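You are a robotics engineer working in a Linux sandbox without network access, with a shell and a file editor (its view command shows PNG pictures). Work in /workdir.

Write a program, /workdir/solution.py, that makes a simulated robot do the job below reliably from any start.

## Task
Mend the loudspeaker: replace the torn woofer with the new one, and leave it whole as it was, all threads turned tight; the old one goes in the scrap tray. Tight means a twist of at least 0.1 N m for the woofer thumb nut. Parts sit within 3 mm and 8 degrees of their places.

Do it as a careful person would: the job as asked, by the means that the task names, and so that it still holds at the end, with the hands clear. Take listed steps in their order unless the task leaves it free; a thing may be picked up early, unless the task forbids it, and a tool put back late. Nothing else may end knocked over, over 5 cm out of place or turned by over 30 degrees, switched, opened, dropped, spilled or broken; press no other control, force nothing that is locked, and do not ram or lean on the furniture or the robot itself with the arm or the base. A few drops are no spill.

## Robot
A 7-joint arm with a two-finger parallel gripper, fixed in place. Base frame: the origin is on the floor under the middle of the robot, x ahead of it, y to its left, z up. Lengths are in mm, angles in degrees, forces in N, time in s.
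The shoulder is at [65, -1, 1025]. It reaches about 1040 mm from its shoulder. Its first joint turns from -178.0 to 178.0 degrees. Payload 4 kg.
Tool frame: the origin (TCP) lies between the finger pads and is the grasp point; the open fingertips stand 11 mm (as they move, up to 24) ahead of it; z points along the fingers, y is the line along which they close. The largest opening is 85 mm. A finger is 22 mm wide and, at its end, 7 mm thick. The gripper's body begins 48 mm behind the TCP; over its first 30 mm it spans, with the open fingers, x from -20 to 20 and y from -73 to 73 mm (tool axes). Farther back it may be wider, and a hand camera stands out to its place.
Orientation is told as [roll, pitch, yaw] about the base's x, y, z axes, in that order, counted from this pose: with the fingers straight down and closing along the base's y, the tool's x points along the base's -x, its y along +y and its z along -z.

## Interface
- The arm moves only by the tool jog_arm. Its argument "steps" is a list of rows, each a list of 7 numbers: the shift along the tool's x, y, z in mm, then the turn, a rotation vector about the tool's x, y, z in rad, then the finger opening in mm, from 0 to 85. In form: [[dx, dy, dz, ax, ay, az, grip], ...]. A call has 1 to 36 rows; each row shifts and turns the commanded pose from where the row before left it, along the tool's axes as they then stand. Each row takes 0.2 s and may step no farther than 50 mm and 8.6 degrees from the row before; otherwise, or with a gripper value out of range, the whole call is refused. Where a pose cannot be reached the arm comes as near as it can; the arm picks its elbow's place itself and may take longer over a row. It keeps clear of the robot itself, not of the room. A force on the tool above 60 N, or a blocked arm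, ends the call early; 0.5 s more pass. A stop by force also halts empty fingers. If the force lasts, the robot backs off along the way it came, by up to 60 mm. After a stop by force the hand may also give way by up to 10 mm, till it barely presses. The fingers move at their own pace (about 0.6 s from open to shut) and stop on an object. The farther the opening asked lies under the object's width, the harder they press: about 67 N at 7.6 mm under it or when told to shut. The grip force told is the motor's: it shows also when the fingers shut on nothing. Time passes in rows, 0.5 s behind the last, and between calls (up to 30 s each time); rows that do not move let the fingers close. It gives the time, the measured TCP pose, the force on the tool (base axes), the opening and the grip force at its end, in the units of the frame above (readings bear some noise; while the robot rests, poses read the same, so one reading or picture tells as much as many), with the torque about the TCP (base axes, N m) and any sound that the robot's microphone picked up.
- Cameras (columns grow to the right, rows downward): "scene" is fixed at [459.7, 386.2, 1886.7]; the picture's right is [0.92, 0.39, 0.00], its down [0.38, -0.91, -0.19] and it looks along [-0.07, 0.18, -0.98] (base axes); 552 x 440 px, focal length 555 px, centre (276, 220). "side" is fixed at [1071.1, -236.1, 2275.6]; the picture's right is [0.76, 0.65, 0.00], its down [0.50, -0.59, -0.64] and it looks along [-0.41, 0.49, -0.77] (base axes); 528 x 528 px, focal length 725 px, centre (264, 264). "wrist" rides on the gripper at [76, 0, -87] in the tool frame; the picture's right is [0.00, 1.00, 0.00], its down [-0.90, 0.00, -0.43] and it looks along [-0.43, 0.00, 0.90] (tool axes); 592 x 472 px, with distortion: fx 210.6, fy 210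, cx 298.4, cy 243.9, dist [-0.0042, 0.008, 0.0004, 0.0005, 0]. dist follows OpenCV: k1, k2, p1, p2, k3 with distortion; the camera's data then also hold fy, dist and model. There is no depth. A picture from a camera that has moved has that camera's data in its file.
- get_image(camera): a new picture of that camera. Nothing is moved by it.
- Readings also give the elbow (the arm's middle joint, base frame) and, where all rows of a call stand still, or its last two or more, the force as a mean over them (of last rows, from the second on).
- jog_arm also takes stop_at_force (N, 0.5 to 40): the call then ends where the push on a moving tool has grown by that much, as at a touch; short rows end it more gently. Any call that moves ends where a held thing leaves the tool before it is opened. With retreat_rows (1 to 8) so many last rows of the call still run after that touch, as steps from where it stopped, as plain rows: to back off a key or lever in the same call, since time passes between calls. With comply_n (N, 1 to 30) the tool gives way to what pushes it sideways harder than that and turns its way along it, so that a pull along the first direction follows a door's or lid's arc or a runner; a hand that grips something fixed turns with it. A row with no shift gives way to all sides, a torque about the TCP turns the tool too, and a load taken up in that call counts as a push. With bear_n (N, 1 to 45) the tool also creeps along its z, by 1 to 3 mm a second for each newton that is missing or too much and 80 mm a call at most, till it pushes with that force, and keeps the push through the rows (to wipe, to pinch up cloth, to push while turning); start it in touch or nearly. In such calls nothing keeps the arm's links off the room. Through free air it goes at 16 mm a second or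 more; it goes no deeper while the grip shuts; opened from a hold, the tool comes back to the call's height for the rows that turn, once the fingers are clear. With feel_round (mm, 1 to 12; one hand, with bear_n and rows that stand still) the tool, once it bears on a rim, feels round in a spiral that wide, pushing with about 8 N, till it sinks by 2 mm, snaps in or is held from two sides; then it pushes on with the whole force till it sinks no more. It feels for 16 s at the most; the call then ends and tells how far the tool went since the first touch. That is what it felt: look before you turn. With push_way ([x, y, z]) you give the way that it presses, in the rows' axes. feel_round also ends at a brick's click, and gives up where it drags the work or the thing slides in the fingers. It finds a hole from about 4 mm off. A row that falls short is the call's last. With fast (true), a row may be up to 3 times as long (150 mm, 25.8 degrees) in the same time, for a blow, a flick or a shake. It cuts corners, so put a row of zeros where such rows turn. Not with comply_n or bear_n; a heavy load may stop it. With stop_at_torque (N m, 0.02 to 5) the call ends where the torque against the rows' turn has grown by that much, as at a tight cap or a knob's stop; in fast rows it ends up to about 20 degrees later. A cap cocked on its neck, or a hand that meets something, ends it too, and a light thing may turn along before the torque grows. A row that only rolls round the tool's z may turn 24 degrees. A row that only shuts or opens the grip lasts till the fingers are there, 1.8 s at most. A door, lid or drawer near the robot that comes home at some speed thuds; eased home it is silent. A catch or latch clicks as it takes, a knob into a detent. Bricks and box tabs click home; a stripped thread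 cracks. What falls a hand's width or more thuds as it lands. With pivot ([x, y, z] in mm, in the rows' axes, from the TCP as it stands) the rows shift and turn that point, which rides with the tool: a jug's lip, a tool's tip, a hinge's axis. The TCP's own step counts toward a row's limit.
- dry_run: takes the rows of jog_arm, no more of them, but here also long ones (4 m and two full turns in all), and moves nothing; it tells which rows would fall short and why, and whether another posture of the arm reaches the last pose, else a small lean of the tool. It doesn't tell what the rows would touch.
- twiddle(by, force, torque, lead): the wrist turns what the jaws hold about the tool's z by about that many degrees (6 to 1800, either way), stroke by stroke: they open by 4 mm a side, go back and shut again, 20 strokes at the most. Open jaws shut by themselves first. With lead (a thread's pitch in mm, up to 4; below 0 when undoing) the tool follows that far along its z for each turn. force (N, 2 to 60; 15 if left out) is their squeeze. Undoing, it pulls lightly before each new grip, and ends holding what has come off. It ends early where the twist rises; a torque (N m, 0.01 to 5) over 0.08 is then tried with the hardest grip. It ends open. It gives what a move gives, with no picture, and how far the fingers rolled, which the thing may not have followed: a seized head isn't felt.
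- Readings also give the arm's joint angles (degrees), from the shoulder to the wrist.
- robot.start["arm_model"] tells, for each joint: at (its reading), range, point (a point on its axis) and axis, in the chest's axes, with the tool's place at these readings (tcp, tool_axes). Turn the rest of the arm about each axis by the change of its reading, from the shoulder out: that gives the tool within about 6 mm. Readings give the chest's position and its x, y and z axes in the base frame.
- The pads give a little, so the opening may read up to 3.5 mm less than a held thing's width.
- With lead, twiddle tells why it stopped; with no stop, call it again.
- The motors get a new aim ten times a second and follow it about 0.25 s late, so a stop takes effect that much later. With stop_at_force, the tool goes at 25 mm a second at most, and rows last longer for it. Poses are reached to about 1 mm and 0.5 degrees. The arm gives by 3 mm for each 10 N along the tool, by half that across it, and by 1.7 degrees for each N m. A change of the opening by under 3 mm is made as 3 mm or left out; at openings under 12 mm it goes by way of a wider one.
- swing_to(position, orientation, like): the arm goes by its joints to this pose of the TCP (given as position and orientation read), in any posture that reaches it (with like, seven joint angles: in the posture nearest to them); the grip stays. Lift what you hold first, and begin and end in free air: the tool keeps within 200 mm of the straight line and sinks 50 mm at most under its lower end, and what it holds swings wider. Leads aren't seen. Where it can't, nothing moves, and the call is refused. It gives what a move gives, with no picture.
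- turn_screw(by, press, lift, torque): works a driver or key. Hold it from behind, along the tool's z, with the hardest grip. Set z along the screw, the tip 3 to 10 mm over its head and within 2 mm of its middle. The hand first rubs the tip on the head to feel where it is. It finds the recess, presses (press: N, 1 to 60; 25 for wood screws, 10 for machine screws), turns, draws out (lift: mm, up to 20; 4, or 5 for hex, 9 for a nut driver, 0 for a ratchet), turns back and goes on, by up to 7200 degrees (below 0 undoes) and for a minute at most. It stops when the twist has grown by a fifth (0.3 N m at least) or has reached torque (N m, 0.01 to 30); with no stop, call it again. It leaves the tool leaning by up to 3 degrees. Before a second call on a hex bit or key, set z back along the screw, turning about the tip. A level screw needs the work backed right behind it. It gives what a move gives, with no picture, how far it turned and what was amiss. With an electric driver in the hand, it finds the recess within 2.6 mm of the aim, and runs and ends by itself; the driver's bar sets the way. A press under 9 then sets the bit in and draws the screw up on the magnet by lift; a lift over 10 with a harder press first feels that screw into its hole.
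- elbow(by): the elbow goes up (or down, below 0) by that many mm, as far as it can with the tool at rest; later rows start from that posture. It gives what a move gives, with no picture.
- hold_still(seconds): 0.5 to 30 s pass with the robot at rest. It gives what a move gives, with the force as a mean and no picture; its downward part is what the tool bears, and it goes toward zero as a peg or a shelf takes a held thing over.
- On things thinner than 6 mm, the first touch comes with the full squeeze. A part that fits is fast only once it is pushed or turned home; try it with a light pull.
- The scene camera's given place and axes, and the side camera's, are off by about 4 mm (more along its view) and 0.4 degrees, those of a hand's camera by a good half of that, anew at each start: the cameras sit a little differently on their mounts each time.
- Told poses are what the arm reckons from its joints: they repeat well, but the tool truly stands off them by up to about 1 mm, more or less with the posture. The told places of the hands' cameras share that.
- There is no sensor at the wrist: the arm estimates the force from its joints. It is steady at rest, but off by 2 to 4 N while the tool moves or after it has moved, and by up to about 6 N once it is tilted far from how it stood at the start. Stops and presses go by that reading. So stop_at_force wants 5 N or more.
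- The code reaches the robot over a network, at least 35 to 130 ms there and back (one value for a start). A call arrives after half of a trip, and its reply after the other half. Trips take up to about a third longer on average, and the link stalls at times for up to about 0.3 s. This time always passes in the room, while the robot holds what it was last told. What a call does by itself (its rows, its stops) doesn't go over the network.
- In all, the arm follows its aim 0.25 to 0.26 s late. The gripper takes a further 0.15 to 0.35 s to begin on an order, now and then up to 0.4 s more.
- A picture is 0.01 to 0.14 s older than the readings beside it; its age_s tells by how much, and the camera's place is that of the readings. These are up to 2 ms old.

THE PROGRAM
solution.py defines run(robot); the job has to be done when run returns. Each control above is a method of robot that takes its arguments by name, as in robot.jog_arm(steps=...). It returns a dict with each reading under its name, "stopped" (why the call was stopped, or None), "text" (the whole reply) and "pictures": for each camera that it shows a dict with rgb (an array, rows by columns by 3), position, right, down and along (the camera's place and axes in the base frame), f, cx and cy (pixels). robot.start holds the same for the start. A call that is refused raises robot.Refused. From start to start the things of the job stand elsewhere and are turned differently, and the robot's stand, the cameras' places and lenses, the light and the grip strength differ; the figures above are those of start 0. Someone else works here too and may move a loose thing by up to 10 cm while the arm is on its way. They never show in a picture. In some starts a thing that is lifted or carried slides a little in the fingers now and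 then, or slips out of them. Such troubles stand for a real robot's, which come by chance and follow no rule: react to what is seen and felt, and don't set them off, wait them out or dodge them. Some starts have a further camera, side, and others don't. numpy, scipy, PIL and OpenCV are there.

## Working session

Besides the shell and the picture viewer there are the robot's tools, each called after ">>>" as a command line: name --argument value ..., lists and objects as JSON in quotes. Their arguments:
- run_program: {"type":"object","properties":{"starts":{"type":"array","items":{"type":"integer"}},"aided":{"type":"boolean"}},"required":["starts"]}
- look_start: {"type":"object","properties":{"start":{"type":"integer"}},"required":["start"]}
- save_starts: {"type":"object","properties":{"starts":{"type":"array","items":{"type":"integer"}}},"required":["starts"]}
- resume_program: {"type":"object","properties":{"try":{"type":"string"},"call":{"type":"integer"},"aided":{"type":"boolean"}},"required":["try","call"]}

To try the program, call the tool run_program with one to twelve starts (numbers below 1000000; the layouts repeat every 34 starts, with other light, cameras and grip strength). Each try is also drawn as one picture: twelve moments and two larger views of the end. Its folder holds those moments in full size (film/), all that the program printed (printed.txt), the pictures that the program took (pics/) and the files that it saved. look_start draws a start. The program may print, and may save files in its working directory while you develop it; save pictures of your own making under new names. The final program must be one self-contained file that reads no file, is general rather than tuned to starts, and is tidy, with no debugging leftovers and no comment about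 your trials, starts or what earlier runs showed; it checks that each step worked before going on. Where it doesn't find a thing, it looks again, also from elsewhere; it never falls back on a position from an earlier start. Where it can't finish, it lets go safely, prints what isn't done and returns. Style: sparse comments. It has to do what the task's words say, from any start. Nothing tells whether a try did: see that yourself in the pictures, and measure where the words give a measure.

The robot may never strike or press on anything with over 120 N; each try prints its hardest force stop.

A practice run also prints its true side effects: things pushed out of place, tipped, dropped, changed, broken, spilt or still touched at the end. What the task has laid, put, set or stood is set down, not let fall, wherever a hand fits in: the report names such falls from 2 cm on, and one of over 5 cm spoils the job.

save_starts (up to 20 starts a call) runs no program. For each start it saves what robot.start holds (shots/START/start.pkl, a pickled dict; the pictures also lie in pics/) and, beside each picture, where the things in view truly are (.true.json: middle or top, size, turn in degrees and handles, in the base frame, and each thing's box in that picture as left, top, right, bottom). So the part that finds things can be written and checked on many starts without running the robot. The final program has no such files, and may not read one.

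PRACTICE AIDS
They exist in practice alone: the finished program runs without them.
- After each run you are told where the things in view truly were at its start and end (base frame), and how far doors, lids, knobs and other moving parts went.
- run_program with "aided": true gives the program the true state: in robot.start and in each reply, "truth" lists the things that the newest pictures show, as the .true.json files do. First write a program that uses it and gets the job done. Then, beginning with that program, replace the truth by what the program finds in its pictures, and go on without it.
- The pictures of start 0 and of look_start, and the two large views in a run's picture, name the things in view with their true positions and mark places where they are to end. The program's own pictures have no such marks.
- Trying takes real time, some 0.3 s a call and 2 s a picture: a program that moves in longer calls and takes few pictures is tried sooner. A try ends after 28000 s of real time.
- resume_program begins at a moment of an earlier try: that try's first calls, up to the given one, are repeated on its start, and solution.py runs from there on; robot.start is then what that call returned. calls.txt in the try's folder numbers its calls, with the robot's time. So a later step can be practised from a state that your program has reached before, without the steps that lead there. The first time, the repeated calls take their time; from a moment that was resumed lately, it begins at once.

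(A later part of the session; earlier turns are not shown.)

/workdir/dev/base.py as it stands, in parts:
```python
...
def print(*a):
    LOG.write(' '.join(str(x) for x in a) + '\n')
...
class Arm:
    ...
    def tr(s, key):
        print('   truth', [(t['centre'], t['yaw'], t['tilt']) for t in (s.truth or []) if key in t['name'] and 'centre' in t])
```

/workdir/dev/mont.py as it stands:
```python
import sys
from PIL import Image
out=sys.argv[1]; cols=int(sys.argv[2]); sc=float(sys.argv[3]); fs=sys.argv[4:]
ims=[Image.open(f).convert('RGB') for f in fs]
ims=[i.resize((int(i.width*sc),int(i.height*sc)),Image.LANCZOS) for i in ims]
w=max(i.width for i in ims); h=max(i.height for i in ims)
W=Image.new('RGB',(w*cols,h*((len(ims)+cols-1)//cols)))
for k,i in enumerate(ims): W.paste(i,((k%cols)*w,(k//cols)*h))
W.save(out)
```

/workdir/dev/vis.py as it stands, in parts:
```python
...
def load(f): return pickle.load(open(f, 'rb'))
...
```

View /workdir/m1.png

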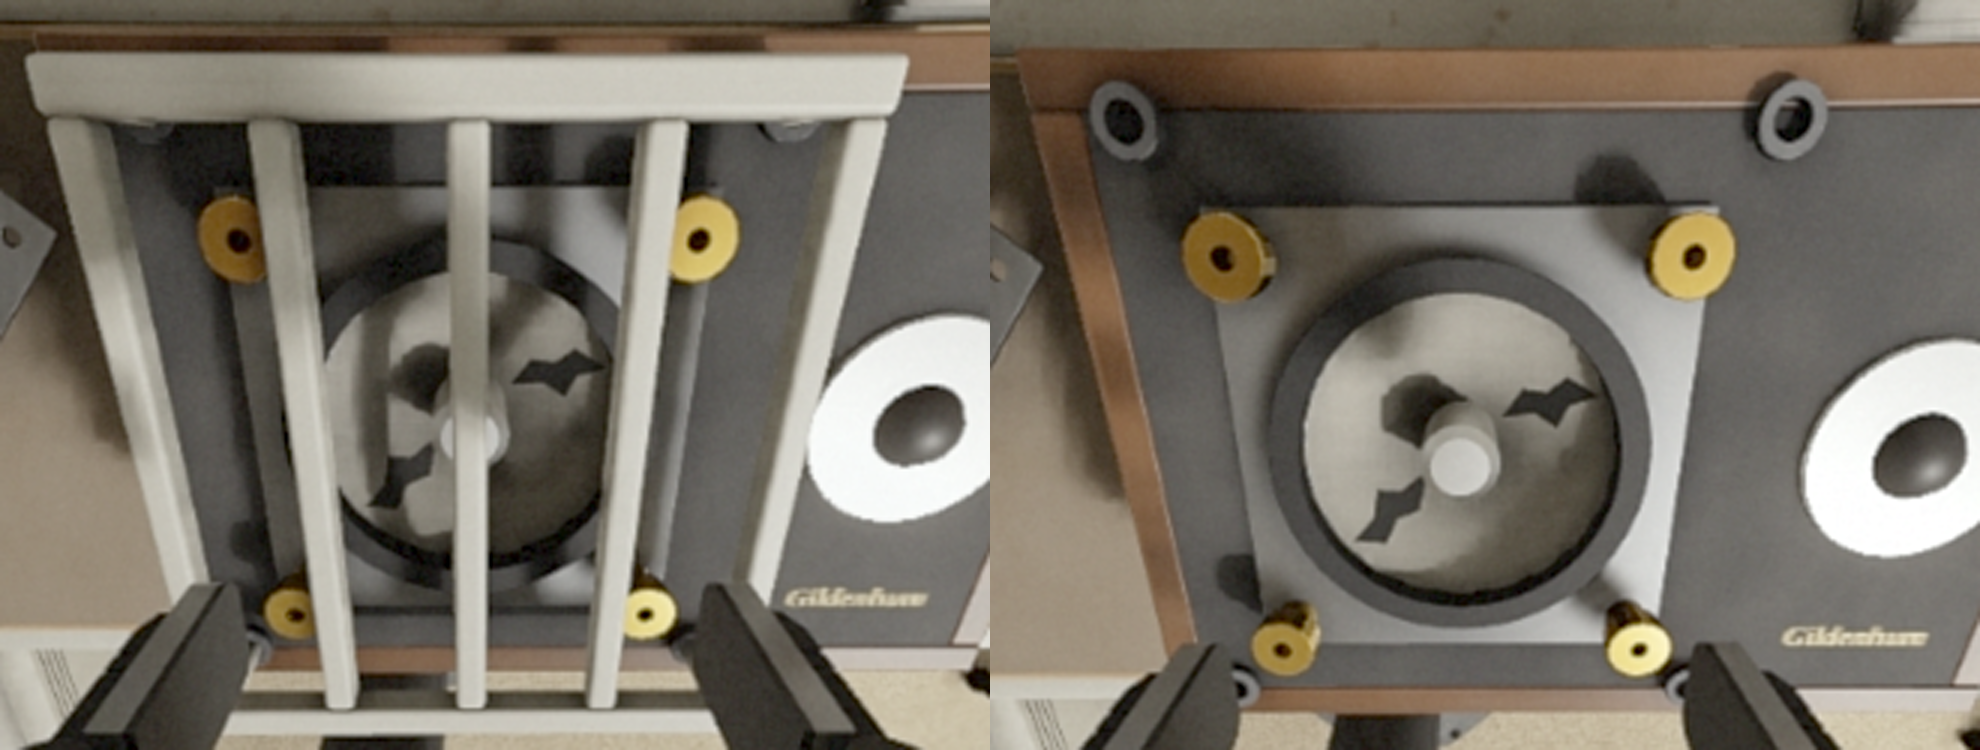

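View /workdir/m2.png

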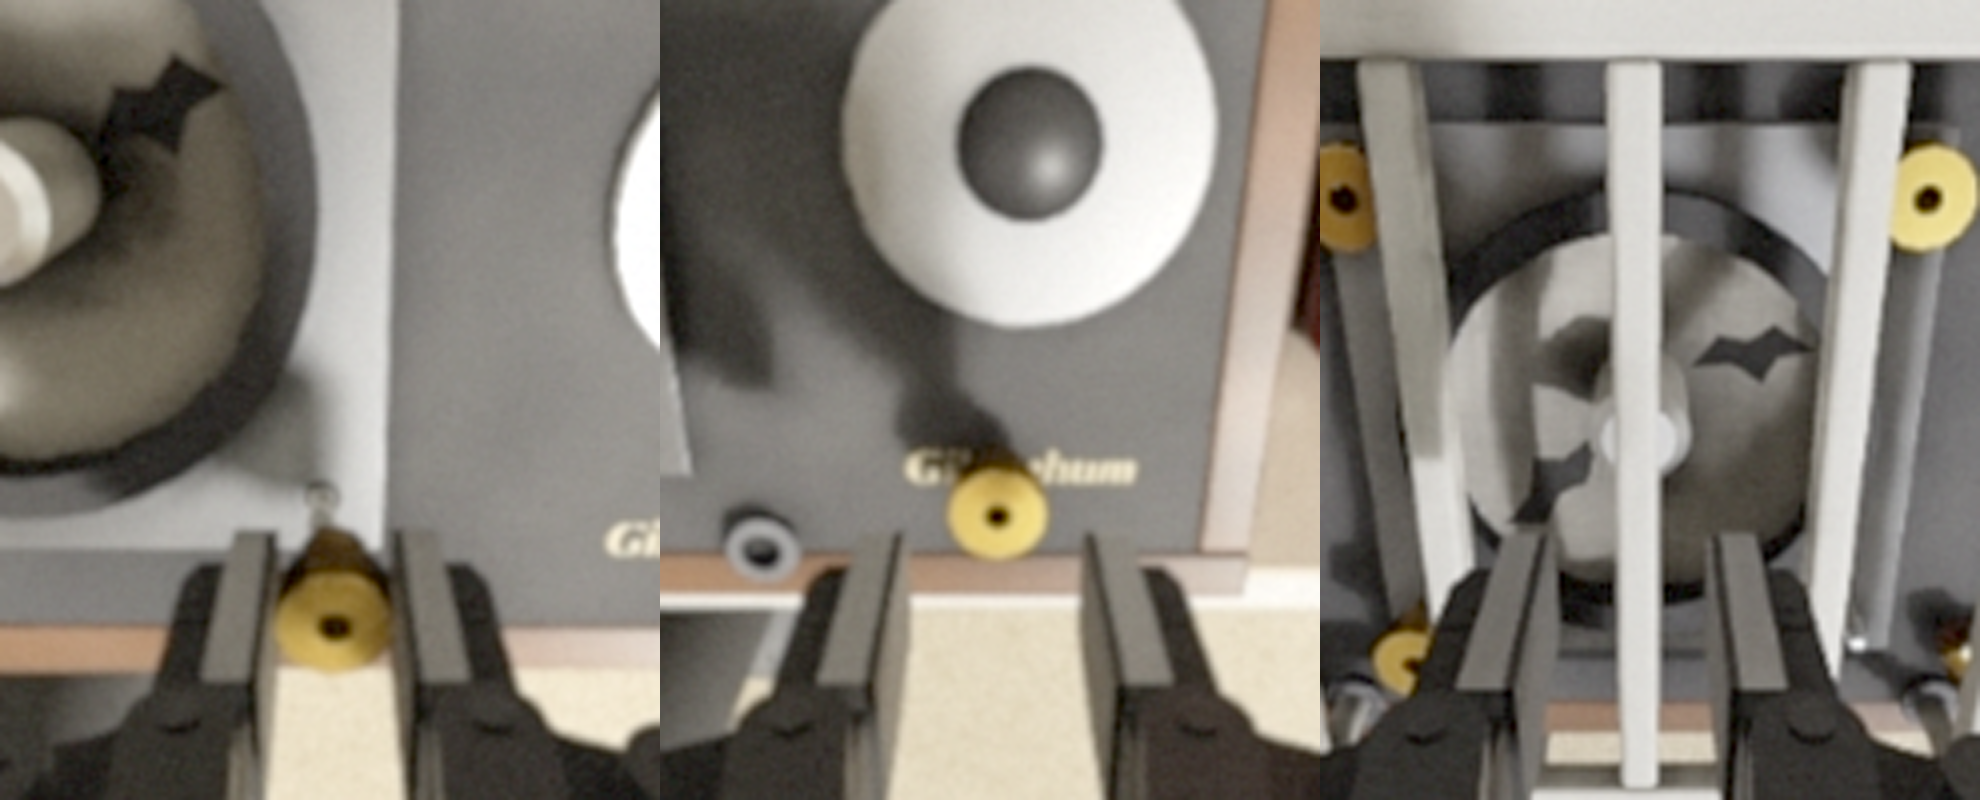

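```bash
mkdir -p /workdir/src && cd /workdir && cat > dev/fit0.py <<'E'
import numpy as np, cv2, pickle, sys
from scipy.spatial.transform import Rotation as Rot
from scipy.optimize import least_squares
np.set_printoptions(suppress=True, precision=2, linewidth=170)
def rz(a): 
    c,s=np.cos(np.radians(a)),np.sin(np.radians(a)); return np.array([[c,-s,0],[s,c,0],[0,0,1.]])
class View:
    def __init__(s,p):
        s.p=p; rgb=np.sqrt(p['rgb'].astype(np.float32)/255)
        r,g,b=rgb[...,0],rgb[...,1],rgb[...,2]
        s.ch=np.dstack([rgb.mean(2),(r+g)/2-b,r-g])
        s.pos=np.array(p['position'],float); s.A=np.array([p['right'],p['down'],p['along']],float); s.R=p['R']; s.tcp=p['tcp']
    def project(s,P,fix):
        pos=s.pos+s.R@fix[:3]; A=s.A@Rot.from_rotvec(s.R@np.radians(fix[3:6])).as_matrix().T
        d=(P-pos)@A.T; x,y=d[:,0]/d[:,2],d[:,1]/d[:,2]
        k1,k2,p1,p2,k3=s.p['dist']; r=x*x+y*y; g=1+r*(k1+r*(k2+r*k3))
        x,y=x*g+2*p1*x*y+p2*(r+2*x*x),y*g+p1*(r+2*y*y)+2*p2*x*y
        e=1+(fix[6]/100 if len(fix)>6 else 0)
        return np.stack([e*s.p['f']*x+s.p['cx'],e*s.p['fy']*y+s.p['cy']],1)
    def hidden(s,P,gap):
        # ray from the camera through the fingers' slab
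        c=s.R.T@(s.pos-s.tcp); Q=(P-s.tcp)@s.R; tip=np.interp(gap,[26,40,85],[24,22.3,11])
        t=np.linspace(0.2,1,60)[None,:,None]; X=c+(Q-c)[:,None]*t
        y=np.abs(X[...,1]); z=X[...,2]
        return ((np.abs(X[...,0])<16)&(z<tip+4)&(y>gap/2-4)&(y<gap/2+12+np.clip(tip-z,0,60)*.8)|((np.abs(X[...,0])<40)&(z<-45))).any(1)
def line(a,b,out,pol,ch=0,step=4):
    a,b=np.array(a,float),np.array(b,float); n=step if step>10 else 20
    t=(np.arange(n)+.5)/n; P=a+(b-a)*t[:,None]
    return np.hstack([P,np.tile((b-a)/np.linalg.norm(b-a),(n,1)),np.tile([*out,pol,ch],(n,1))])
def ring(c,r,pol,ch=0,n=24):
    t=np.arange(n)*2*np.pi/n; O=np.stack([np.cos(t),np.sin(t),0*t],1); T=np.stack([-np.sin(t),np.cos(t),0*t],1)
    return np.hstack([np.array(c)+r*O,T,O,np.tile([pol,ch],(n,1))])
def measure(v,E,M,t,fix,reach):
    P=E[:,:3]@M.T+t; uv=v.project(P,fix); T=v.project(P+E[:,3:6]@M.T*.3,fix)-uv; O=v.project(P+E[:,6:9]@M.T*.3,fix)-uv
    T/=np.linalg.norm(T,axis=1)[:,None]; N=np.stack([T[:,1],-T[:,0]],1); N*=np.where((N*O).sum(1)<0,-1,1)[:,None]
    s=np.arange(-reach-1,reach+1.01,.5); prof=0
    for k in (-1,0,1):
        q=(uv[:,None]+N[:,None]*s[None,:,None]+k*T[:,None]).astype(np.float32)
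        prof=prof+cv2.remap(v.ch,q[...,0],q[...,1],cv2.INTER_LINEAR,borderMode=cv2.BORDER_REPLICATE)/3
    prof=prof[np.arange(len(E)),:,E[:,10].astype(int)]
    g=prof[:,:-2]-prof[:,2:]; g=np.where(E[:,9:10]==0,np.abs(g),g*E[:,9:10]); s=s[1:-1]
    peak=(g[:,1:-1]>=g[:,:-2])&(g[:,1:-1]>g[:,2:])
    i=np.argmax(g[:,1:-1]*peak*np.exp(-.5*(s[1:-1]/reach)**2),1)+1; k=np.arange(len(E))
    a,b,c=g[k,i-1],g[k,i],g[k,i+1]; off=s[i]+.25*(a-c)/np.minimum(a-2*b+c,-1e-6)
    h,w=v.ch.shape[:2]
    ok=peak[k,i-1]&(b>.015)&(uv>4).all(1)&(uv<[w-5,h-5]).all(1)
    return uv+N*np.where(ok,off,0)[:,None],N,ok*np.minimum(b/.05,1)
E
cat > dev/cal1.py <<'E'
import sys; sys.path.insert(0,'dev')
from fit0 import *
D0=dict(nr=8.8,nh=2.5,sx=76,sy=80,sz=869,so=7.5,si=4.3,tx=122,tr=34,tz=861,fl=63,fz=862,uo=54,uoz=866,ui=44,uiz=868,x0=-100,y0=95,cz=859,px=-90,py=85,pz=859,px1=170,pr=8,prz=871)
K=list(D0)
def model(d):
    L=[];names=[]
    def add(n,e): L.append(e); names.extend([n]*len(e))
    for a in(-1,1):
        for b in(-1,1):
            add('nut',ring((52*a,52*b,882),d['nr'],1,1)); add('nh',ring((52*a,52*b,882),d['nh'],-1,0,12))
            add('so',ring((d['sx']*a,d['sy']*b,d['sz']),d['so'],1,0,16)); add('si',ring((d['sx']*a,d['sy']*b,d['sz']),d['si'],-1,0,12))
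        add('fl',line((-35,a*d['fl'],d['fz']),(35,a*d['fl'],d['fz']),(0,a,0),1)); add('fl',line((a*d['fl'],-35,d['fz']),(a*d['fl'],35,d['fz']),(a,0,0),1))
        add('cab',line((-95,a*d['y0'],d['cz']),(170,a*d['y0'],d['cz']),(0,a,0),1,2,40)); add('pan',line((-60,a*d['py'],d['pz']),(165,a*d['py'],d['pz']),(0,a,0),-1,2,40))
    add('cab',line((d['x0'],-90,d['cz']),(d['x0'],90,d['cz']),(-1,0,0),1,2)); add('pan',line((d['px'],-65,d['pz']),(d['px'],65,d['pz']),(-1,0,0),-1,2));add('pan',line((d['px1'],-65,d['pz']),(d['px1'],65,d['pz']),(1,0,0),-1,2))
    add('tw',ring((d['tx'],0,d['tz']),d['tr'],1,0,48)); add('uo',ring((0,0,d['uoz']),d['uo'],-1,0,48)); add('ui',ring((0,0,d['uiz']),d['ui'],1,0,48)); add('pl',ring((0,0,d['prz']),d['pr'],0,0,16))
    return np.vstack(L),np.array(names)
runs=[2,10,12,19,27,31]
V={};X={}
for r in runs:
    V[r]=[View(pickle.load(open(f'runs/007_start{r}/s{i}.pkl','rb'))) for i in range(3)]
    t=[t for t in V[r][0].p['truth'] if t['name']=='torn woofer'][0]
    X[r]=np.array([*t['centre'][:2],t['yaw'],0,0,0,0,0,0,0.])
    if r==2: print([(v.tcp,) for v in V[r]])
def solve(r,d,reach):
    E,names=model(d); x=X[r]; ms=[]
    for v in V[r]:
        M=rz(x[2]);t=np.array([x[0],x[1],0]); q,N,w=measure(v,E,M,t,x[3:],reach); w=w*~v.hidden(E[:,:3]@M.T+t,85); ms.append((q,N,w))
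    return ms
def res(x,r,E,ms):
    P=E[:,:3]@rz(x[2]).T+[x[0],x[1],0]
    return np.concatenate([((v.project(P,x[3:])-q)*N).sum(1)*w for v,(q,N,w) in zip(V[r],ms)]+[x[3:]/[3,3,3,.3,.3,.3,.3]*.3])
d=dict(D0)
for it,reach in enumerate([9,7,5,4,3,3,2,2,2,2]):
    E,names=model(d); MS={}
    for r in runs:
        MS[r]=solve(r,d,reach); X[r]=least_squares(res,X[r],args=(r,E,MS[r]),loss='cauchy',f_scale=reach/5).x
    if it>=3:
        def allres(z):
            E,_=model(dict(zip(K,z[:len(K)]))); return np.concatenate([res(z[len(K)+10*i:len(K)+10*i+10],r,E,MS[r]) for i,r in enumerate(runs)]+[(z[:len(K)]-list(D0.values()))*.05])
        z=least_squares(allres,np.r_[list(d.values()),np.concatenate([X[r] for r in runs])],loss='cauchy',f_scale=reach/5,max_nfev=4).x
        d=dict(zip(K,z[:len(K)]))
        for i,r in enumerate(runs): X[r]=z[len(K)+10*i:len(K)+10*i+10]
print({k:round(float(v),2) for k,v in d.items()})
E,names=model(d)
for r in runs:
    t=[t for t in V[r][0].p['truth'] if t['name']=='torn woofer'][0]; print(r,X[r],t['centre'],t['yaw'])
rr=np.concatenate([res(X[r],r,E,MS[r])[:-7] for r in runs]); ww=np.concatenate([m[2] for r in runs for m in MS[r]]); nn=np.tile(names,18)
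for n in dict.fromkeys(names): 
    k=(nn==n)&(ww>.3); print(n,round(k.sum()/(nn==n).sum(),2),np.percentile(np.abs(rr[k]/ww[k]),[50,80,95]))
ims=[]
for v in V[12]:
    x=X[12]; im=cv2.resize((255*(v.p['rgb']/255.)**.6).astype(np.uint8),None,fx=3,fy=3,interpolation=cv2.INTER_CUBIC); P=E[:,:3]@rz(x[2]).T+[x[0],x[1],0]
    for p,h in zip(v.project(P,x[3:]),v.hidden(P,85)): cv2.circle(im,tuple(int(c) for c in p*3+1.5),1,(0,0,255) if h else (0,255,0),-1)
    ims.append(im[100:1100,400:1400])
cv2.imwrite('m1.png',np.hstack(ims[:2])[...,::-1])
E
time python3 dev/cal1.py
```

```text
[(array([522.9, 346.7, 950. ]),), (array([522.5, 346.9, 930. ]),), (array([523.8, 346.1, 929.7]),)]
{'nr': 9.68, 'nh': 2.46, 'sx': 76.15, 'sy': 80.1, 'sz': 864.78, 'so': 7.28, 'si': 3.8, 'tx': 126.05, 'tr': 31.86, 'tz': 862.5, 'fl': 63.17, 'fz': 861.99, 'uo': 52.54, 'uoz': 869.83, 'ui': 43.71, 'uiz': 863.2, 'x0': -99.8, 'y0': 94.91, 'cz': 858.31, 'px': -87.88, 'py': 82.79, 'pz': 859.23, 'px1': 167.96, 'pr': 8.04, 'prz': 871.58}
2 [537.46 360.63 -44.93  -3.73   1.25   1.5    0.     0.19   0.05  -0.79] [537.0, 361.0, 840.0] -45.0
10 [537.72 361.29 -45.12  -2.49   0.21   5.12   0.14   0.01   0.05   0.06] [537.0, 361.0, 840.0] -45.0
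12 [502.14 325.58 -44.93   2.05   1.17  -5.9    0.1    0.16  -0.03  -0.56] [502.0, 325.0, 840.0] -45.0
19 [601.95 294.18 -21.84 -11.16 -27.87   2.23   0.29   0.5  -23.13  -0.6 ] [608.0, 290.0, 840.0] -45.0
27 [ 634.68 -224.7   -89.83   -0.2     0.55   -0.45    0.      0.25   -0.06   -1.58] [635.0, -225.0, 840.0] -90.0
31 [178.43 485.43  -6.61  -2.25   6.97   1.94  -0.06  -0.09   6.47  -0.37] [175.0, 485.0, 840.0] 0.0
nut 0.64 [0.55 1.2  1.75]
nh 0.68 [0.34 0.62 0.98]
so 0.51 [0.41 0.74 1.05]
si 0.51 [0.61 0.94 1.25]
fl 0.8 [0.16 0.36 0.56]
cab 0.53 [0.27 0.52 1.12]
pan 0.56 [0.27 0.53 1.55]
tw 0.17 [1.11 1.88 2.1 ]
uo 0.84 [0.37 0.74 1.17]
ui 0.88 [0.37 0.69 1.61]
pl 0.97 [0.14 0.36 1.24]
real	0m5.975s
user	0m10.093s
sys	0m0.211s
```

```bash
cd /workdir && cat >> dev/fit0.py <<'E'
def irls(f,x,scale,n=3):
    # f returns (data residuals, prior residuals)
    for _ in range(n):
        r,p=f(x); J=[]
        for k in range(len(x)):
            y=x.copy(); y[k]+=1e-3; r2,p2=f(y); J.append(np.r_[r2-r,p2-p]/1e-3)
        J=np.array(J).T; w=np.r_[1/(1+(r/scale)**2),np.ones(len(p))]
        x=x-np.linalg.solve(J.T@(J*w[:,None])+1e-6*np.eye(len(x)),J.T@(w*np.r_[r,p]))
    return x
E
python3 - <<'E'
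s=open('/workdir/dev/cal1.py').read()
s=s.replace("for v,(q,N,w) in zip(V[r],ms)]+[x[3:]/[3,3,3,.3,.3,.3,.3]*.3])","for v,(q,N,w) in zip(V[r],ms)]),x[3:]/[3,3,3,.3,.3,.3,.3]*1.0")
s=s.replace("X[r]=least_squares(res,X[r],args=(r,E,MS[r]),loss='cauchy',f_scale=reach/5).x","X[r]=irls(lambda x:res(x,r,E,MS[r]),X[r],reach/5)")
s=s.replace("return np.concatenate([res(z[len(K)+10*i:len(K)+10*i+10],r,E,MS[r]) for i,r in enumerate(runs)]+[(z[:len(K)]-list(D0.values()))*.05])","o=[res(z[len(K)+10*i:len(K)+10*i+10],r,E,MS[r]) for i,r in enumerate(runs)]; return np.concatenate([a for a,b in o]),np.concatenate([b for a,b in o]+[(z[:len(K)]-list(D0.values()))*.05])")
s=s.replace("least_squares(allres,np.r_[list(d.values()),np.concatenate([X[r] for r in runs])],loss='cauchy',f_scale=reach/5,max_nfev=4).x","irls(allres,np.r_[list(d.values()),np.concatenate([X[r] for r in runs])],reach/5,2)")
s=s.replace("[:-7] for","[0] for").replace("tx=122,tr=34,tz=861","tx=125,tr=32,tz=862").replace("sz=869","sz=865").replace("px=-90,py=85,pz=859,px1=170","px=-88,py=83,pz=859,px1=168").replace("uo=54,uoz=866,ui=44,uiz=868","uo=53,uoz=870,ui=44,uiz=868").replace('nr=8.8','nr=9')
open('/workdir/dev/cal1.py','w').write(s)
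E
time python3 dev/cal1.py
```

```text
[(array([522.9, 346.7, 950. ]),), (array([522.5, 346.9, 930. ]),), (array([523.8, 346.1, 929.7]),)]
{'nr': 9.66, 'nh': 2.46, 'sx': 76.05, 'sy': 79.94, 'sz': 864.33, 'so': 7.44, 'si': 4.19, 'tx': 130.19, 'tr': 31.28, 'tz': 862.34, 'fl': 63.11, 'fz': 861.88, 'uo': 52.29, 'uoz': 870.18, 'ui': 43.62, 'uiz': 863.29, 'x0': -99.76, 'y0': 94.82, 'cz': 858.27, 'px': -87.82, 'py': 82.68, 'pz': 859.27, 'px1': 167.75, 'pr': 8.02, 'prz': 871.62}
2 [537.41 360.64 -44.86  -3.03   1.24   0.92   0.02   0.06  -0.01  -0.13] [537.0, 361.0, 840.0] -45.0
10 [537.7  361.29 -45.08  -2.32   0.08   5.27   0.12  -0.06   0.     0.12] [537.0, 361.0, 840.0] -45.0
12 [502.12 325.58 -44.92   2.5    1.18  -6.25   0.1    0.08  -0.02  -0.12] [502.0, 325.0, 840.0] -45.0
19 [608.83 289.76 -44.94  -4.72   0.11   1.79   0.36   0.42  -0.02  -0.  ] [608.0, 290.0, 840.0] -45.0
27 [ 634.63 -224.69  -89.87    1.26    0.45   -1.85   -0.06   -0.01   -0.02   -0.24] [635.0, -225.0, 840.0] -90.0
31 [176.1  485.54  -0.19  -1.64  -1.24   1.87  -0.06  -0.14   0.04  -0.11] [175.0, 485.0, 840.0] 0.0
nut 0.63 [0.57 1.25 1.75]
nh 0.67 [0.29 0.55 0.9 ]
so 0.5 [0.24 0.49 0.75]
si 0.5 [0.23 0.44 0.78]
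fl 0.8 [0.17 0.38 0.61]
cab 0.54 [0.26 0.54 1.28]
pan 0.55 [0.28 0.55 1.41]
tw 0.53 [0.19 0.43 0.89]
uo 0.84 [0.3  0.86 1.53]
ui 0.87 [0.35 0.68 1.5 ]
pl 0.97 [0.15 0.36 1.21]
real	0m4.267s
user	0m5.789s
sys	0m0.104s
```

View /workdir/m1.png

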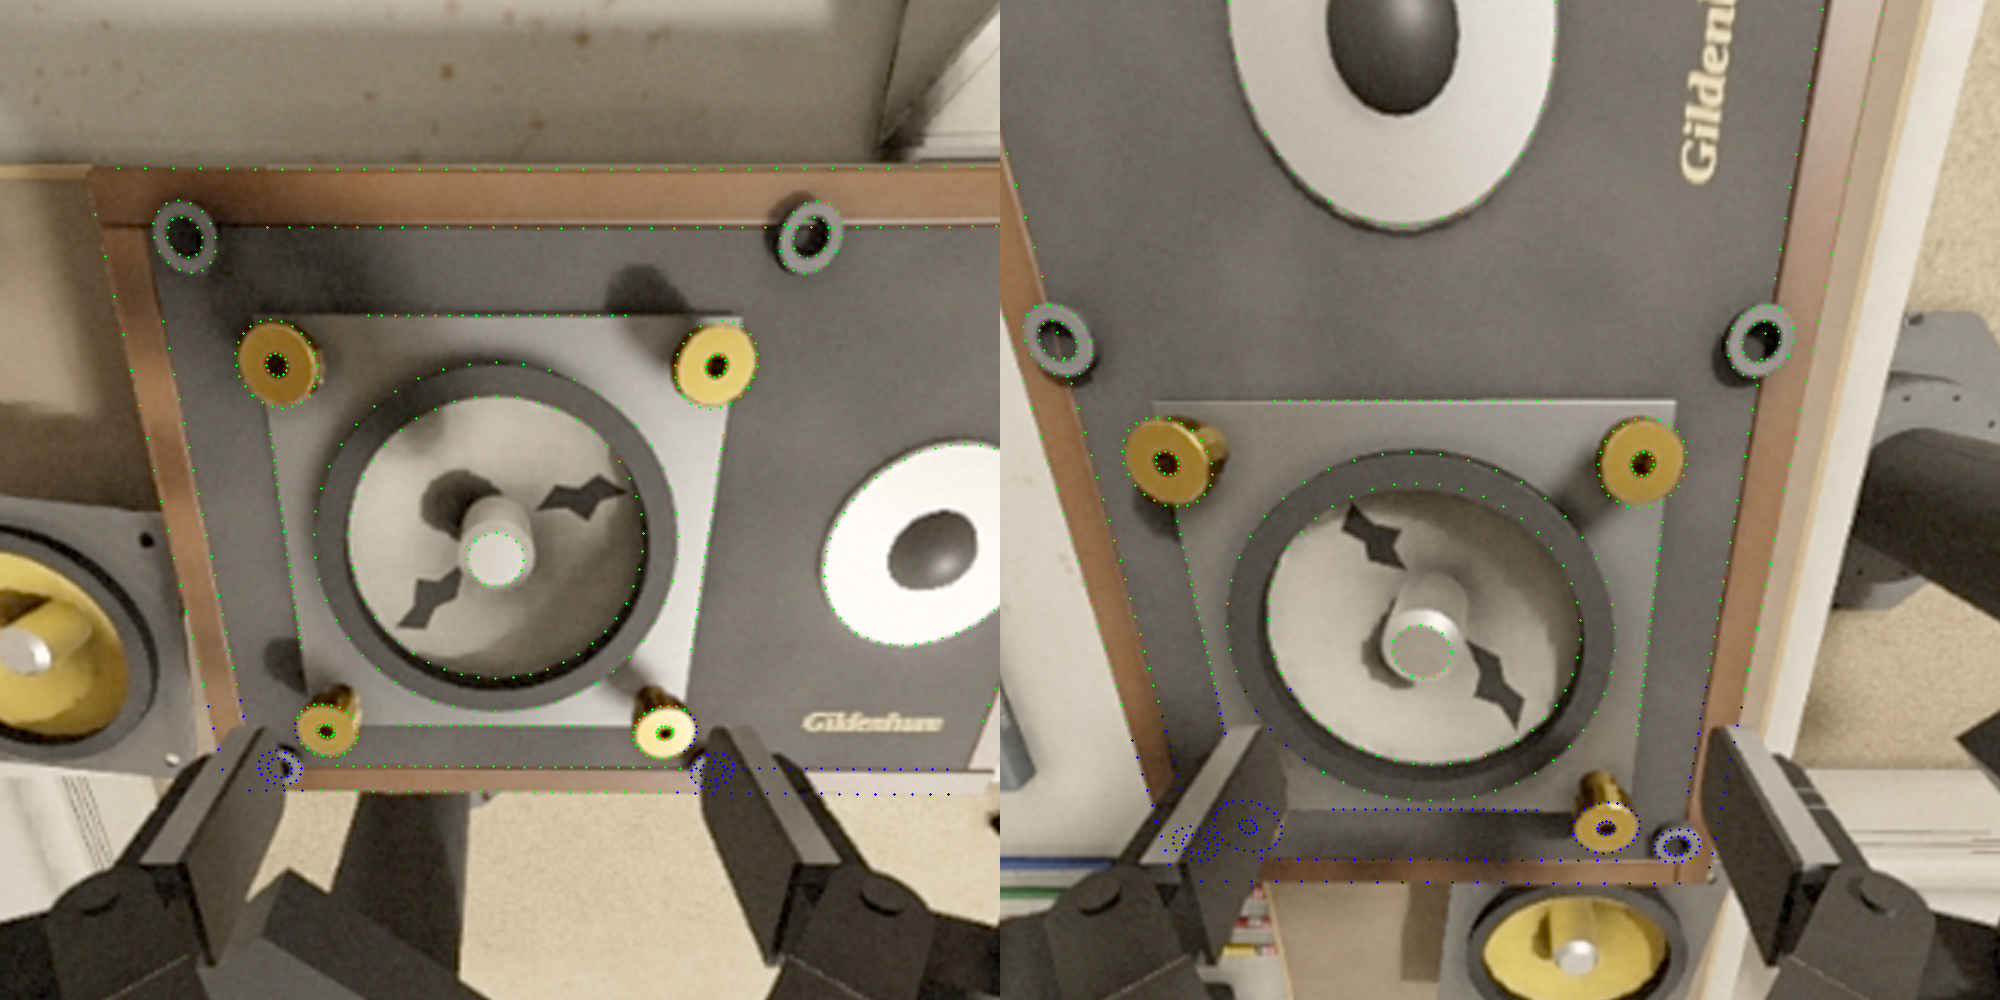

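```bash
cd /workdir && python3 dev/mont.py m1.png 3 1 runs/008_start1/q1.png runs/008_start5/q1.png runs/008_start8/q0.png runs/008_start3/s0.png runs/008_start11/n3.png runs/008_start8/t0.png; python3 - <<'E'
import pickle,numpy as np
s=pickle.load(open('shots/0/start.pkl','rb'))
print([k for k in s]); print(s['arm_model']); print(s['text'])
for n in range(34):
    s=pickle.load(open(f'shots/{n}/start.pkl','rb'))
    import json,glob
    T={}
    for f in glob.glob(f'shots/{n}/pics/*.true.json'):
        for t in json.load(open(f))['things']: T[t['name']]=t
    g=T['speaker guard']; c=np.array(g['centre'][:2]); a=np.radians(g['yaw']); M=np.array([[np.cos(a),-np.sin(a)],[np.sin(a),np.cos(a)]])
    sh=M.T@(np.array(s['arm_model']['joints'][1]['point'][:2] if isinstance(s['arm_model'],dict) and 'joints' in s['arm_model'] else [63,0])-c)
    w=M.T@(np.array(T['new woofer']['centre'][:2])-c); tr=M.T@(np.array(T['scrap tray']['top'][:2])-c)
    print(n,g['yaw'],sh.round(),'new',w.round(),'tray',tr.round(),'reach',[int(np.linalg.norm(sh-p)) for p in ([52,52],[80,42],[-52,52],[-79,42],tr,w,[-430,-55])])
E
```

```text
['stopped', 'text', 'time_s', 'position', 'orientation', 'force', 'ft_torque', 'finger_gap', 'finger_force', 'joint angles', 'elbow', 'chest position', 'chest axes', 'pictures', 'arm_model']
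{'at': [75.94, 5.83, -0.11, 83.93, -0.01, 90.23, 103.99], 'range': [[-175.0, 175.0], [-126.0, 126.0], [-175.0, 175.0], [2.0, 145.0], [-175.0, 175.0], [-117.0, 117.0], [-175.0, 175.0]], 'point': [[60.0, 0.0, -128.4], [65.2, -1.3, 0.0], [76.6, 17.9, 209.3], [75.6, 40.1, 418.6], [119.7, 244.0, 419.5], [145.1, 346.8, 419.9], [144.8, 346.9, 252.4]], 'axis': [[0.0, 0.0, 1.0], [-0.97, 0.243, 0.0], [-0.0247, -0.0985, -0.9948], [-0.9705, 0.2412, 0.0002], [-0.2412, -0.9705, -0.0042], [-0.9705, 0.2412, 0.0004], [0.0003, -0.0003, 1.0]], 'slides': [False, False, False, False, False, False, False], 'tcp': [144.8, 346.9, 110.4], 'tool_axes': [[-1.0, -0.0005, 0.0003], [-0.0005, 1.0, 0.0003], [-0.0003, 0.0003, -1.0]]}
time_s: 0.0
position: [144.7, 346.8, 1135.1]
orientation: [0.0, 0.0, 0.0]
force: [-0.1, -0.1, 0.0]
ft_torque: [0.03, 0.0, 0.0]
finger_gap: 85.3
finger_force: 0.1
joint angles: [75.9, 5.8, -0.1, 83.9, 0.0, 90.2, 104.0]
elbow: [75.9, 40.1, 1443.0]
chest position: [-0.0, -0.1, 1024.8]
chest axes: [[1.0, -0.0002, 0.0], [0.0002, 1.0, 0.0], [0.0, 0.0, 1.0]]
0 0.0 [-162. -585.] new [-231.   21.] tray [305.  15.] reach [671, 672, 646, 632, 760, 609, 593]
1 0.0 [-162. -585.] new [-238.   71.] tray [305.  15.] reach [671, 672, 646, 632, 760, 660, 593]
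2 -45.0 [ -80. -590.] new [-223.   44.] tray [305.  16.] reach [655, 652, 643, 632, 718, 650, 639]
3 0.0 [-212. -485.] new [-185.   76.] tray [305.  15.] reach [598, 602, 560, 543, 719, 561, 482]
4 0.0 [-162. -585.] new [-220.  -23.] tray [305.  15.] reach [671, 672, 646, 632, 760, 564, 593]
5 -45.0 [-131. -441.] new [-261.    8.] tray [305.  15.] reach [525, 526, 498, 485, 630, 466, 487]
6 0.0 [-162. -535.] new [-215.   62.] tray [305.  15.] reach [624, 625, 597, 582, 721, 599, 549]
7 -45.0 [-131. -441.] new [-223.  -41.] tray [305.  15.] reach [525, 526, 498, 485, 630, 410, 487]
8 -45.0 [ -81. -491.] new [-255.   42.] tray [305.  15.] reach [558, 556, 543, 532, 635, 560, 558]
9 0.0 [-262. -535.] new [-230.  -14.] tray [305.  15.] reach [665, 670, 623, 605, 789, 521, 508]
10 -45.0 [ -80. -590.] new [-209.   40.] tray [305.  16.] reach [655, 652, 643, 632, 718, 643, 639]
11 -45.0 [-131. -590.] new [-246.   14.] tray [305.  15.] reach [667, 666, 647, 634, 745, 615, 613]
12 -45.0 [ -81. -540.] new [-192.  -58.] tray [305.  15.] reach [606, 603, 592, 582, 675, 495, 597]
13 0.0 [-212. -585.] new [-202.   77.] tray [305.  15.] reach [689, 691, 656, 640, 792, 662, 573]
14 -45.0 [-130. -540.] new [-204.   81.] tray [305.  16.] reach [619, 618, 597, 584, 706, 625, 570]
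15 -45.0 [-130. -491.] new [-218.  -88.] tray [305.  15.] reach [572, 572, 548, 535, 666, 412, 528]
16 -45.0 [ -80. -441.] new [-194.  -53.] tray [305.  16.] reach [509, 508, 493, 482, 597, 404, 520]
17 -45.0 [ -80. -441.] new [-242.  -54.] tray [305.  16.] reach [509, 508, 493, 482, 597, 419, 520]
18 -45.0 [-130. -491.] new [-223.  -25.] tray [305.  14.] reach [572, 572, 548, 535, 666, 475, 528]
19 -45.0 [-180. -590.] new [-250.    4.] tray [305.  15.] reach [683, 683, 655, 640, 775, 598, 590]
20 0.0 [-212. -535.] new [-248.   13.] tray [305.  15.] reach [643, 646, 608, 592, 754, 549, 527]
21 -45.0 [-131. -590.] new [-217.  -77.] tray [305.  15.] reach [667, 666, 647, 634, 745, 520, 613]
22 0.0 [-162. -485.] new [-215.  -58.] tray [305.  15.] reach [578, 579, 548, 533, 684, 430, 506]
23 0.0 [-262. -535.] new [-238.  -13.] tray [305.  15.] reach [665, 670, 623, 605, 789, 522, 508]
24 -45.0 [-130. -540.] new [-208.   37.] tray [305.  16.] reach [619, 618, 597, 584, 706, 582, 570]
25 -45.0 [-130. -491.] new [-218.  -78.] tray [305.  15.] reach [572, 572, 548, 535, 666, 422, 528]
26 -45.0 [ -80. -441.] new [-207.   49.] tray [306.  15.] reach [509, 508, 493, 482, 597, 505, 520]
27 -90.0 [-225. -572.] new [-211.   85.] tray [305.  15.] reach [682, 685, 647, 631, 790, 657, 556]
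28 0.0 [-162. -535.] new [-191.  110.] tray [305.  15.] reach [624, 625, 597, 582, 721, 645, 549]
29 0.0 [-212. -535.] new [-242.   -7.] tray [305.  15.] reach [643, 646, 608, 592, 754, 528, 527]
30 -45.0 [-131. -590.] new [-209.   88.] tray [305.  15.] reach [667, 666, 647, 634, 745, 682, 613]
31 0.0 [-112. -485.] new [-182.   95.] tray [305.  15.] reach [561, 560, 540, 528, 651, 584, 534]
32 -45.0 [-131. -590.] new [-240.   64.] tray [305.  15.] reach [667, 666, 647, 634, 745, 663, 613]
33 0.0 [-212. -535.] new [-237.   -8.] tray [305.  15.] reach [643, 646, 608, 592, 754, 527, 527]
```

View /workdir/m1.png

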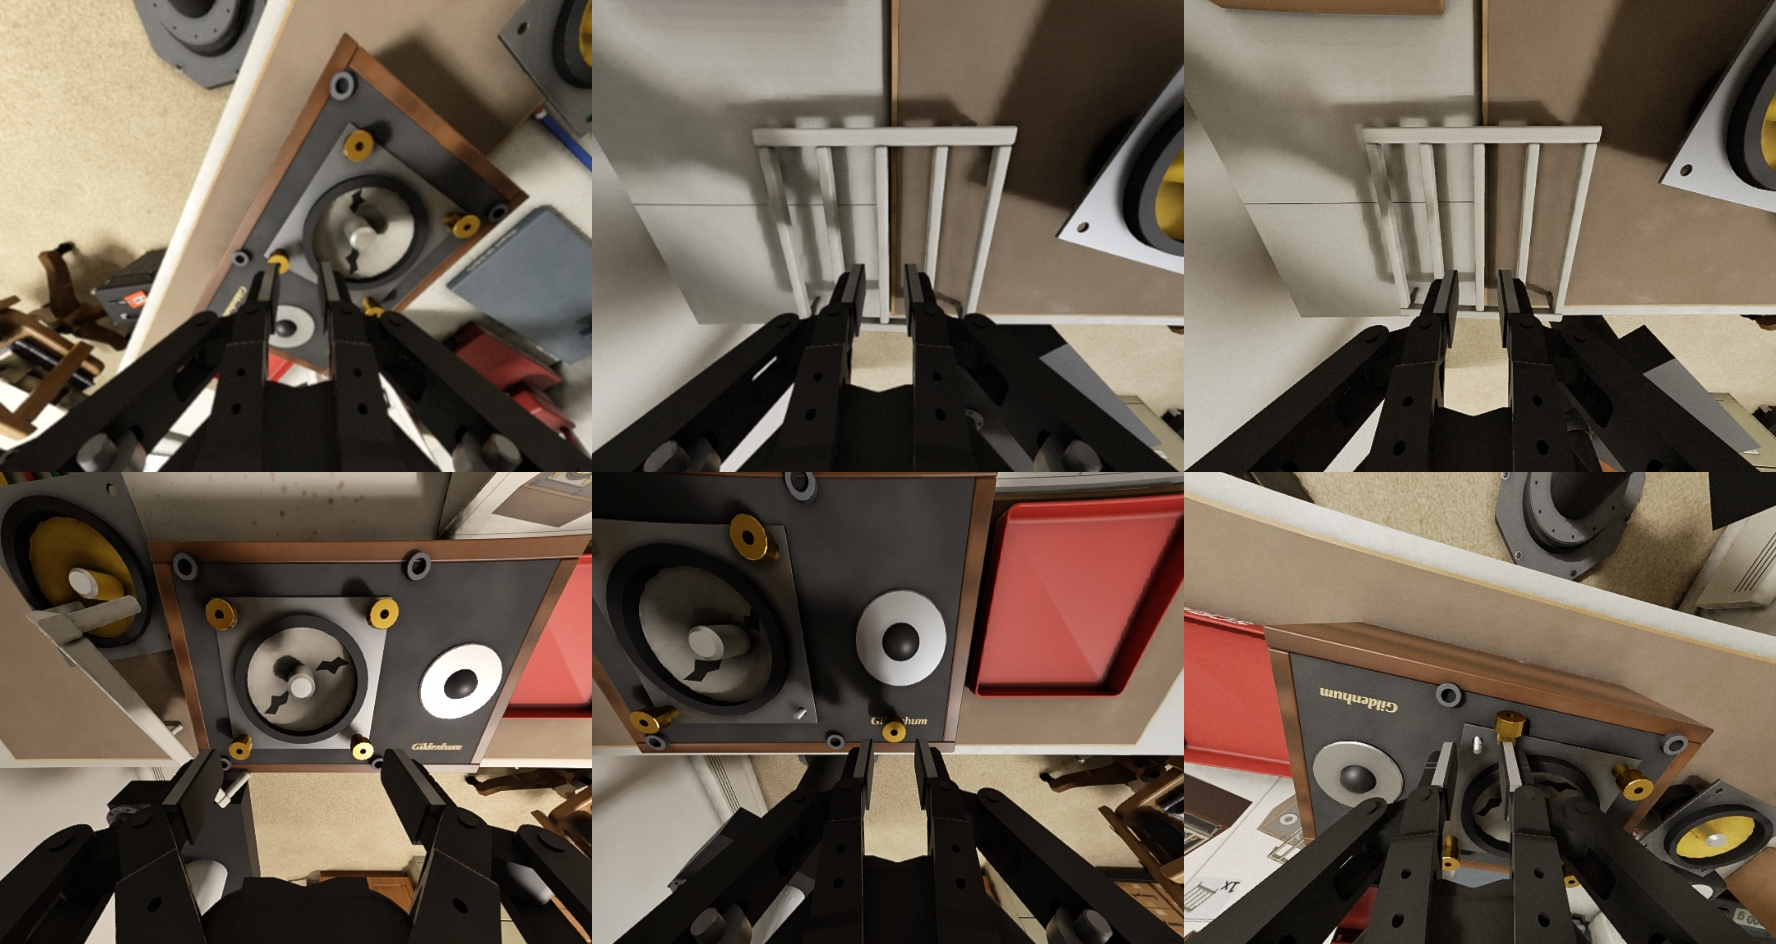

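```bash
cd /workdir && for s in 8 13; do echo == $s; tail -32 runs/008_start$s/log.txt | grep -v truth | cut -c1-200 | tail -16; done; grep -h twiddle runs/008_start13/log.txt | cut -c1-420 | head -3; tail -c 1500 runs/008_start13/printed.txt; grep -n -i "dry_run\|dry run" -r runs/*/calls.txt | head -3; head -5 runs/008_start13/calls.txt | cut -c1-200; ls runs/008_start13/pics | head -4
```

```text
== 8
OFFSET 1.0 [ -0.42   0.71 904.9 ]
go t 467.4 p [466.8, 291.2, 921.9] [0.1, 0.0, -135.0] F [0.3, 1.2, 0.0] T [-0.04, -0.04, -0.21] gap 7.4 44.9 j7 8.5 
go t 468.1 p [467.4, 290.0, 921.6] [0.1, 0.0, -135.0] F [0.2, 0.6, 0.2] T [-0.04, -0.04, -0.2] gap 7.4 45.1 j7 8.7 
go t 468.9 p [467.3, 290.1, 921.8] [0.1, 0.0, -135.0] F [0.3, 0.7, 0.3] T [-0.04, -0.03, -0.19] gap 7.4 44.7 j7 8.7 
go t 470.6 p [466.7, 290.2, 904.8] [0.1, 0.1, -135.0] F [0.7, 1.7, 2.1] T [-0.24, 0.05, -0.06] gap 7.4 44.9 j7 8.5 ['stopped in row 1: the force on the tool changed by as much as was asked; the comman
OFFSET 0 [ -0.35  -0.07 904.8 ]
push t 471.5 p [466.7, 290.3, 904.8] [0.1, 0.1, -135.0] F [-0.1, 1.4, 5.3] T [-0.27, 0.06, -0.06] gap 7.4 45.1 j7 8.5 
push t 472.2 p [466.9, 290.5, 904.7] [0.1, 0.1, -135.0] F [-0.6, 0.8, 8.8] T [-0.28, 0.11, -0.06] gap 7.4 44.4 j7 8.5 
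push t 473.0 p [467.1, 290.7, 904.7] [0.1, 0.1, -135.0] F [0.2, 0.4, 11.8] T [-0.29, 0.18, -0.06] gap 7.4 45.4 j7 8.5 
push t 473.8 p [467.3, 290.6, 904.7] [0.1, 0.1, -135.0] F [-0.3, 1.2, 15.0] T [-0.37, 0.24, -0.06] gap 7.4 44.7 j7 8.5 
push t 474.6 p [467.4, 290.6, 904.6] [0.1, 0.1, -135.0] F [-1.1, 0.7, 18.4] T [-0.39, 0.26, -0.06] gap 7.4 44.8 j7 8.5 
push t 475.3 p [467.5, 290.6, 904.6] [0.1, 0.1, -135.0] F [-1.8, -1.0, 21.1] T [-0.4, 0.34, -0.07] gap 7.4 44.6 j7 8.5 
push t 476.1 p [467.6, 290.6, 904.5] [0.0, 0.1, -135.0] F [-3.2, -2.0, 24.1] T [-0.43, 0.14, 0.0] gap 7.4 45.0 j7 8.6 
push t 476.9 p [467.3, 290.4, 903.8] [-0.1, 0.1, -134.9] F [-4.4, -1.5, 25.7] T [-0.27, 0.04, -0.05] gap 7.4 45.2 j7 8.7 ['heard: snap']
fingers t 478.9 p [467.3, 290.4, 903.8] [-0.1, 0.1, -135.0] F [0.7, 1.5, 2.1] T [-0.26, 0.08, -0.05] gap 23.8 0.0 j7 8.7 
go t 479.9 p [466.7, 290.1, 949.0] [-0.1, 0.2, -134.9] F [2.1, -0.3, 1.1] T [-0.01, 0.46, -0.16] gap 23.8 0.1 j7 8.7 
== 13
OFFSET 1.0 [  0.5  -0.9 906. ]
go t 450.5 p [275.1, 583.7, 921.1] [0.0, 0.0, -90.0] F [-2.0, -1.7, -0.5] T [0.35, -0.41, 0.12] gap 8.0 41.9 j7 12.7 
go t 451.5 p [274.5, 584.3, 921.7] [0.0, -0.1, -90.0] F [-2.0, -1.4, -0.9] T [0.22, -0.3, 0.13] gap 8.0 42.1 j7 12.7 
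go t 452.3 p [274.6, 584.3, 922.1] [0.0, -0.1, -90.0] F [-2.0, -1.3, -1.0] T [0.22, -0.27, 0.15] gap 8.0 42.2 j7 12.7 
go t 454.1 p [275.3, 584.5, 905.9] [0.1, 0.0, -90.0] F [-1.8, -1.3, 1.1] T [0.1, -0.36, 0.35] gap 8.0 41.9 j7 12.5 ['stopped in row 1: the force on the tool changed by as much as was asked; the comman
OFFSET 0 [  0.3  -0.5 905.9]
push t 455.1 p [275.3, 584.5, 905.9] [0.0, -0.1, -90.0] F [-1.2, -0.8, 2.8] T [0.13, -0.45, 0.24] gap 8.0 41.7 j7 12.5 
push t 455.9 p [275.4, 584.8, 905.9] [-0.1, -0.1, -90.0] F [-2.3, -2.1, 6.1] T [0.06, -0.44, 0.22] gap 8.0 41.7 j7 12.5 
push t 456.7 p [275.4, 584.8, 905.8] [-0.1, 0.0, -90.0] F [-1.5, -2.0, 8.6] T [0.01, -0.39, 0.25] gap 8.0 41.3 j7 12.5 
push t 457.5 p [275.4, 584.9, 905.8] [-0.1, 0.0, -90.0] F [-1.7, -2.6, 11.2] T [-0.04, -0.36, 0.24] gap 8.0 41.9 j7 12.5 
push t 458.3 p [275.5, 585.0, 905.8] [-0.1, 0.0, -90.0] F [-1.9, -3.3, 13.9] T [-0.08, -0.35, 0.24] gap 8.0 41.8 j7 12.5 
push t 459.2 p [275.6, 585.0, 905.6] [-0.1, 0.0, -90.1] F [-2.1, -4.3, 16.7] T [-0.14, -0.32, 0.25] gap 8.0 42.0 j7 12.5 
push t 460.0 p [275.7, 585.1, 905.6] [-0.1, 0.0, -90.1] F [-2.4, -5.1, 19.4] T [-0.18, -0.31, 0.24] gap 8.0 41.5 j7 12.6 
push t 460.8 p [275.7, 585.1, 905.6] [-0.1, 0.0, -90.0] F [-2.7, -6.0, 22.1] T [-0.22, -0.29, 0.25] gap 8.0 41.3 j7 12.6 
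fingers t 462.6 p [276.1, 585.5, 905.3] [-0.1, 0.0, -90.0] F [-1.8, -0.8, 0.7] T [0.13, -0.14, -0.03] gap 23.7 0.0 j7 12.6 
go t 463.6 p [275.2, 584.9, 949.3] [-0.1, 0.0, -90.0] F [-0.2, 0.2, -0.7] T [-0.1, -0.01, 0.17] gap 23.7 0.0 j7 13.3 
twiddle t 248.8 p [327.5, 533.2, 892.6] [0.0, -0.1, 89.8] F [-0.5, -0.7, -0.2] T [0.22, 0.03, 0.18] gap 26.4 0.0 j7 -138.9 ['fingers rolled: 360.0', 'strokes: 3']
twiddle t 280.1 p [327.6, 533.4, 891.8] [0.1, -0.3, 89.8] F [-0.9, -0.9, 1.5] T [0.2, -0.14, 0.07] gap 26.4 0.0 j7 -141.2 ['fingers rolled: 360.0', 'strokes: 3']
twiddle t 311.2 p [327.6, 533.3, 890.9] [-0.1, -0.2, 89.4] F [-0.7, -0.6, -0.3] T [0.15, -0.07, 0.2] gap 26.4 0.0 j7 -142.1 ['fingers rolled: 360.0', 'strokes: 3']
1 6.3 s swing_to
2 6.4 s get_image
3 8.0 s jog_arm
4 8.2 s get_image
5 9.7 s jog_arm
000_scene.json
000_scene.png
000_side.json
000_side.png
```

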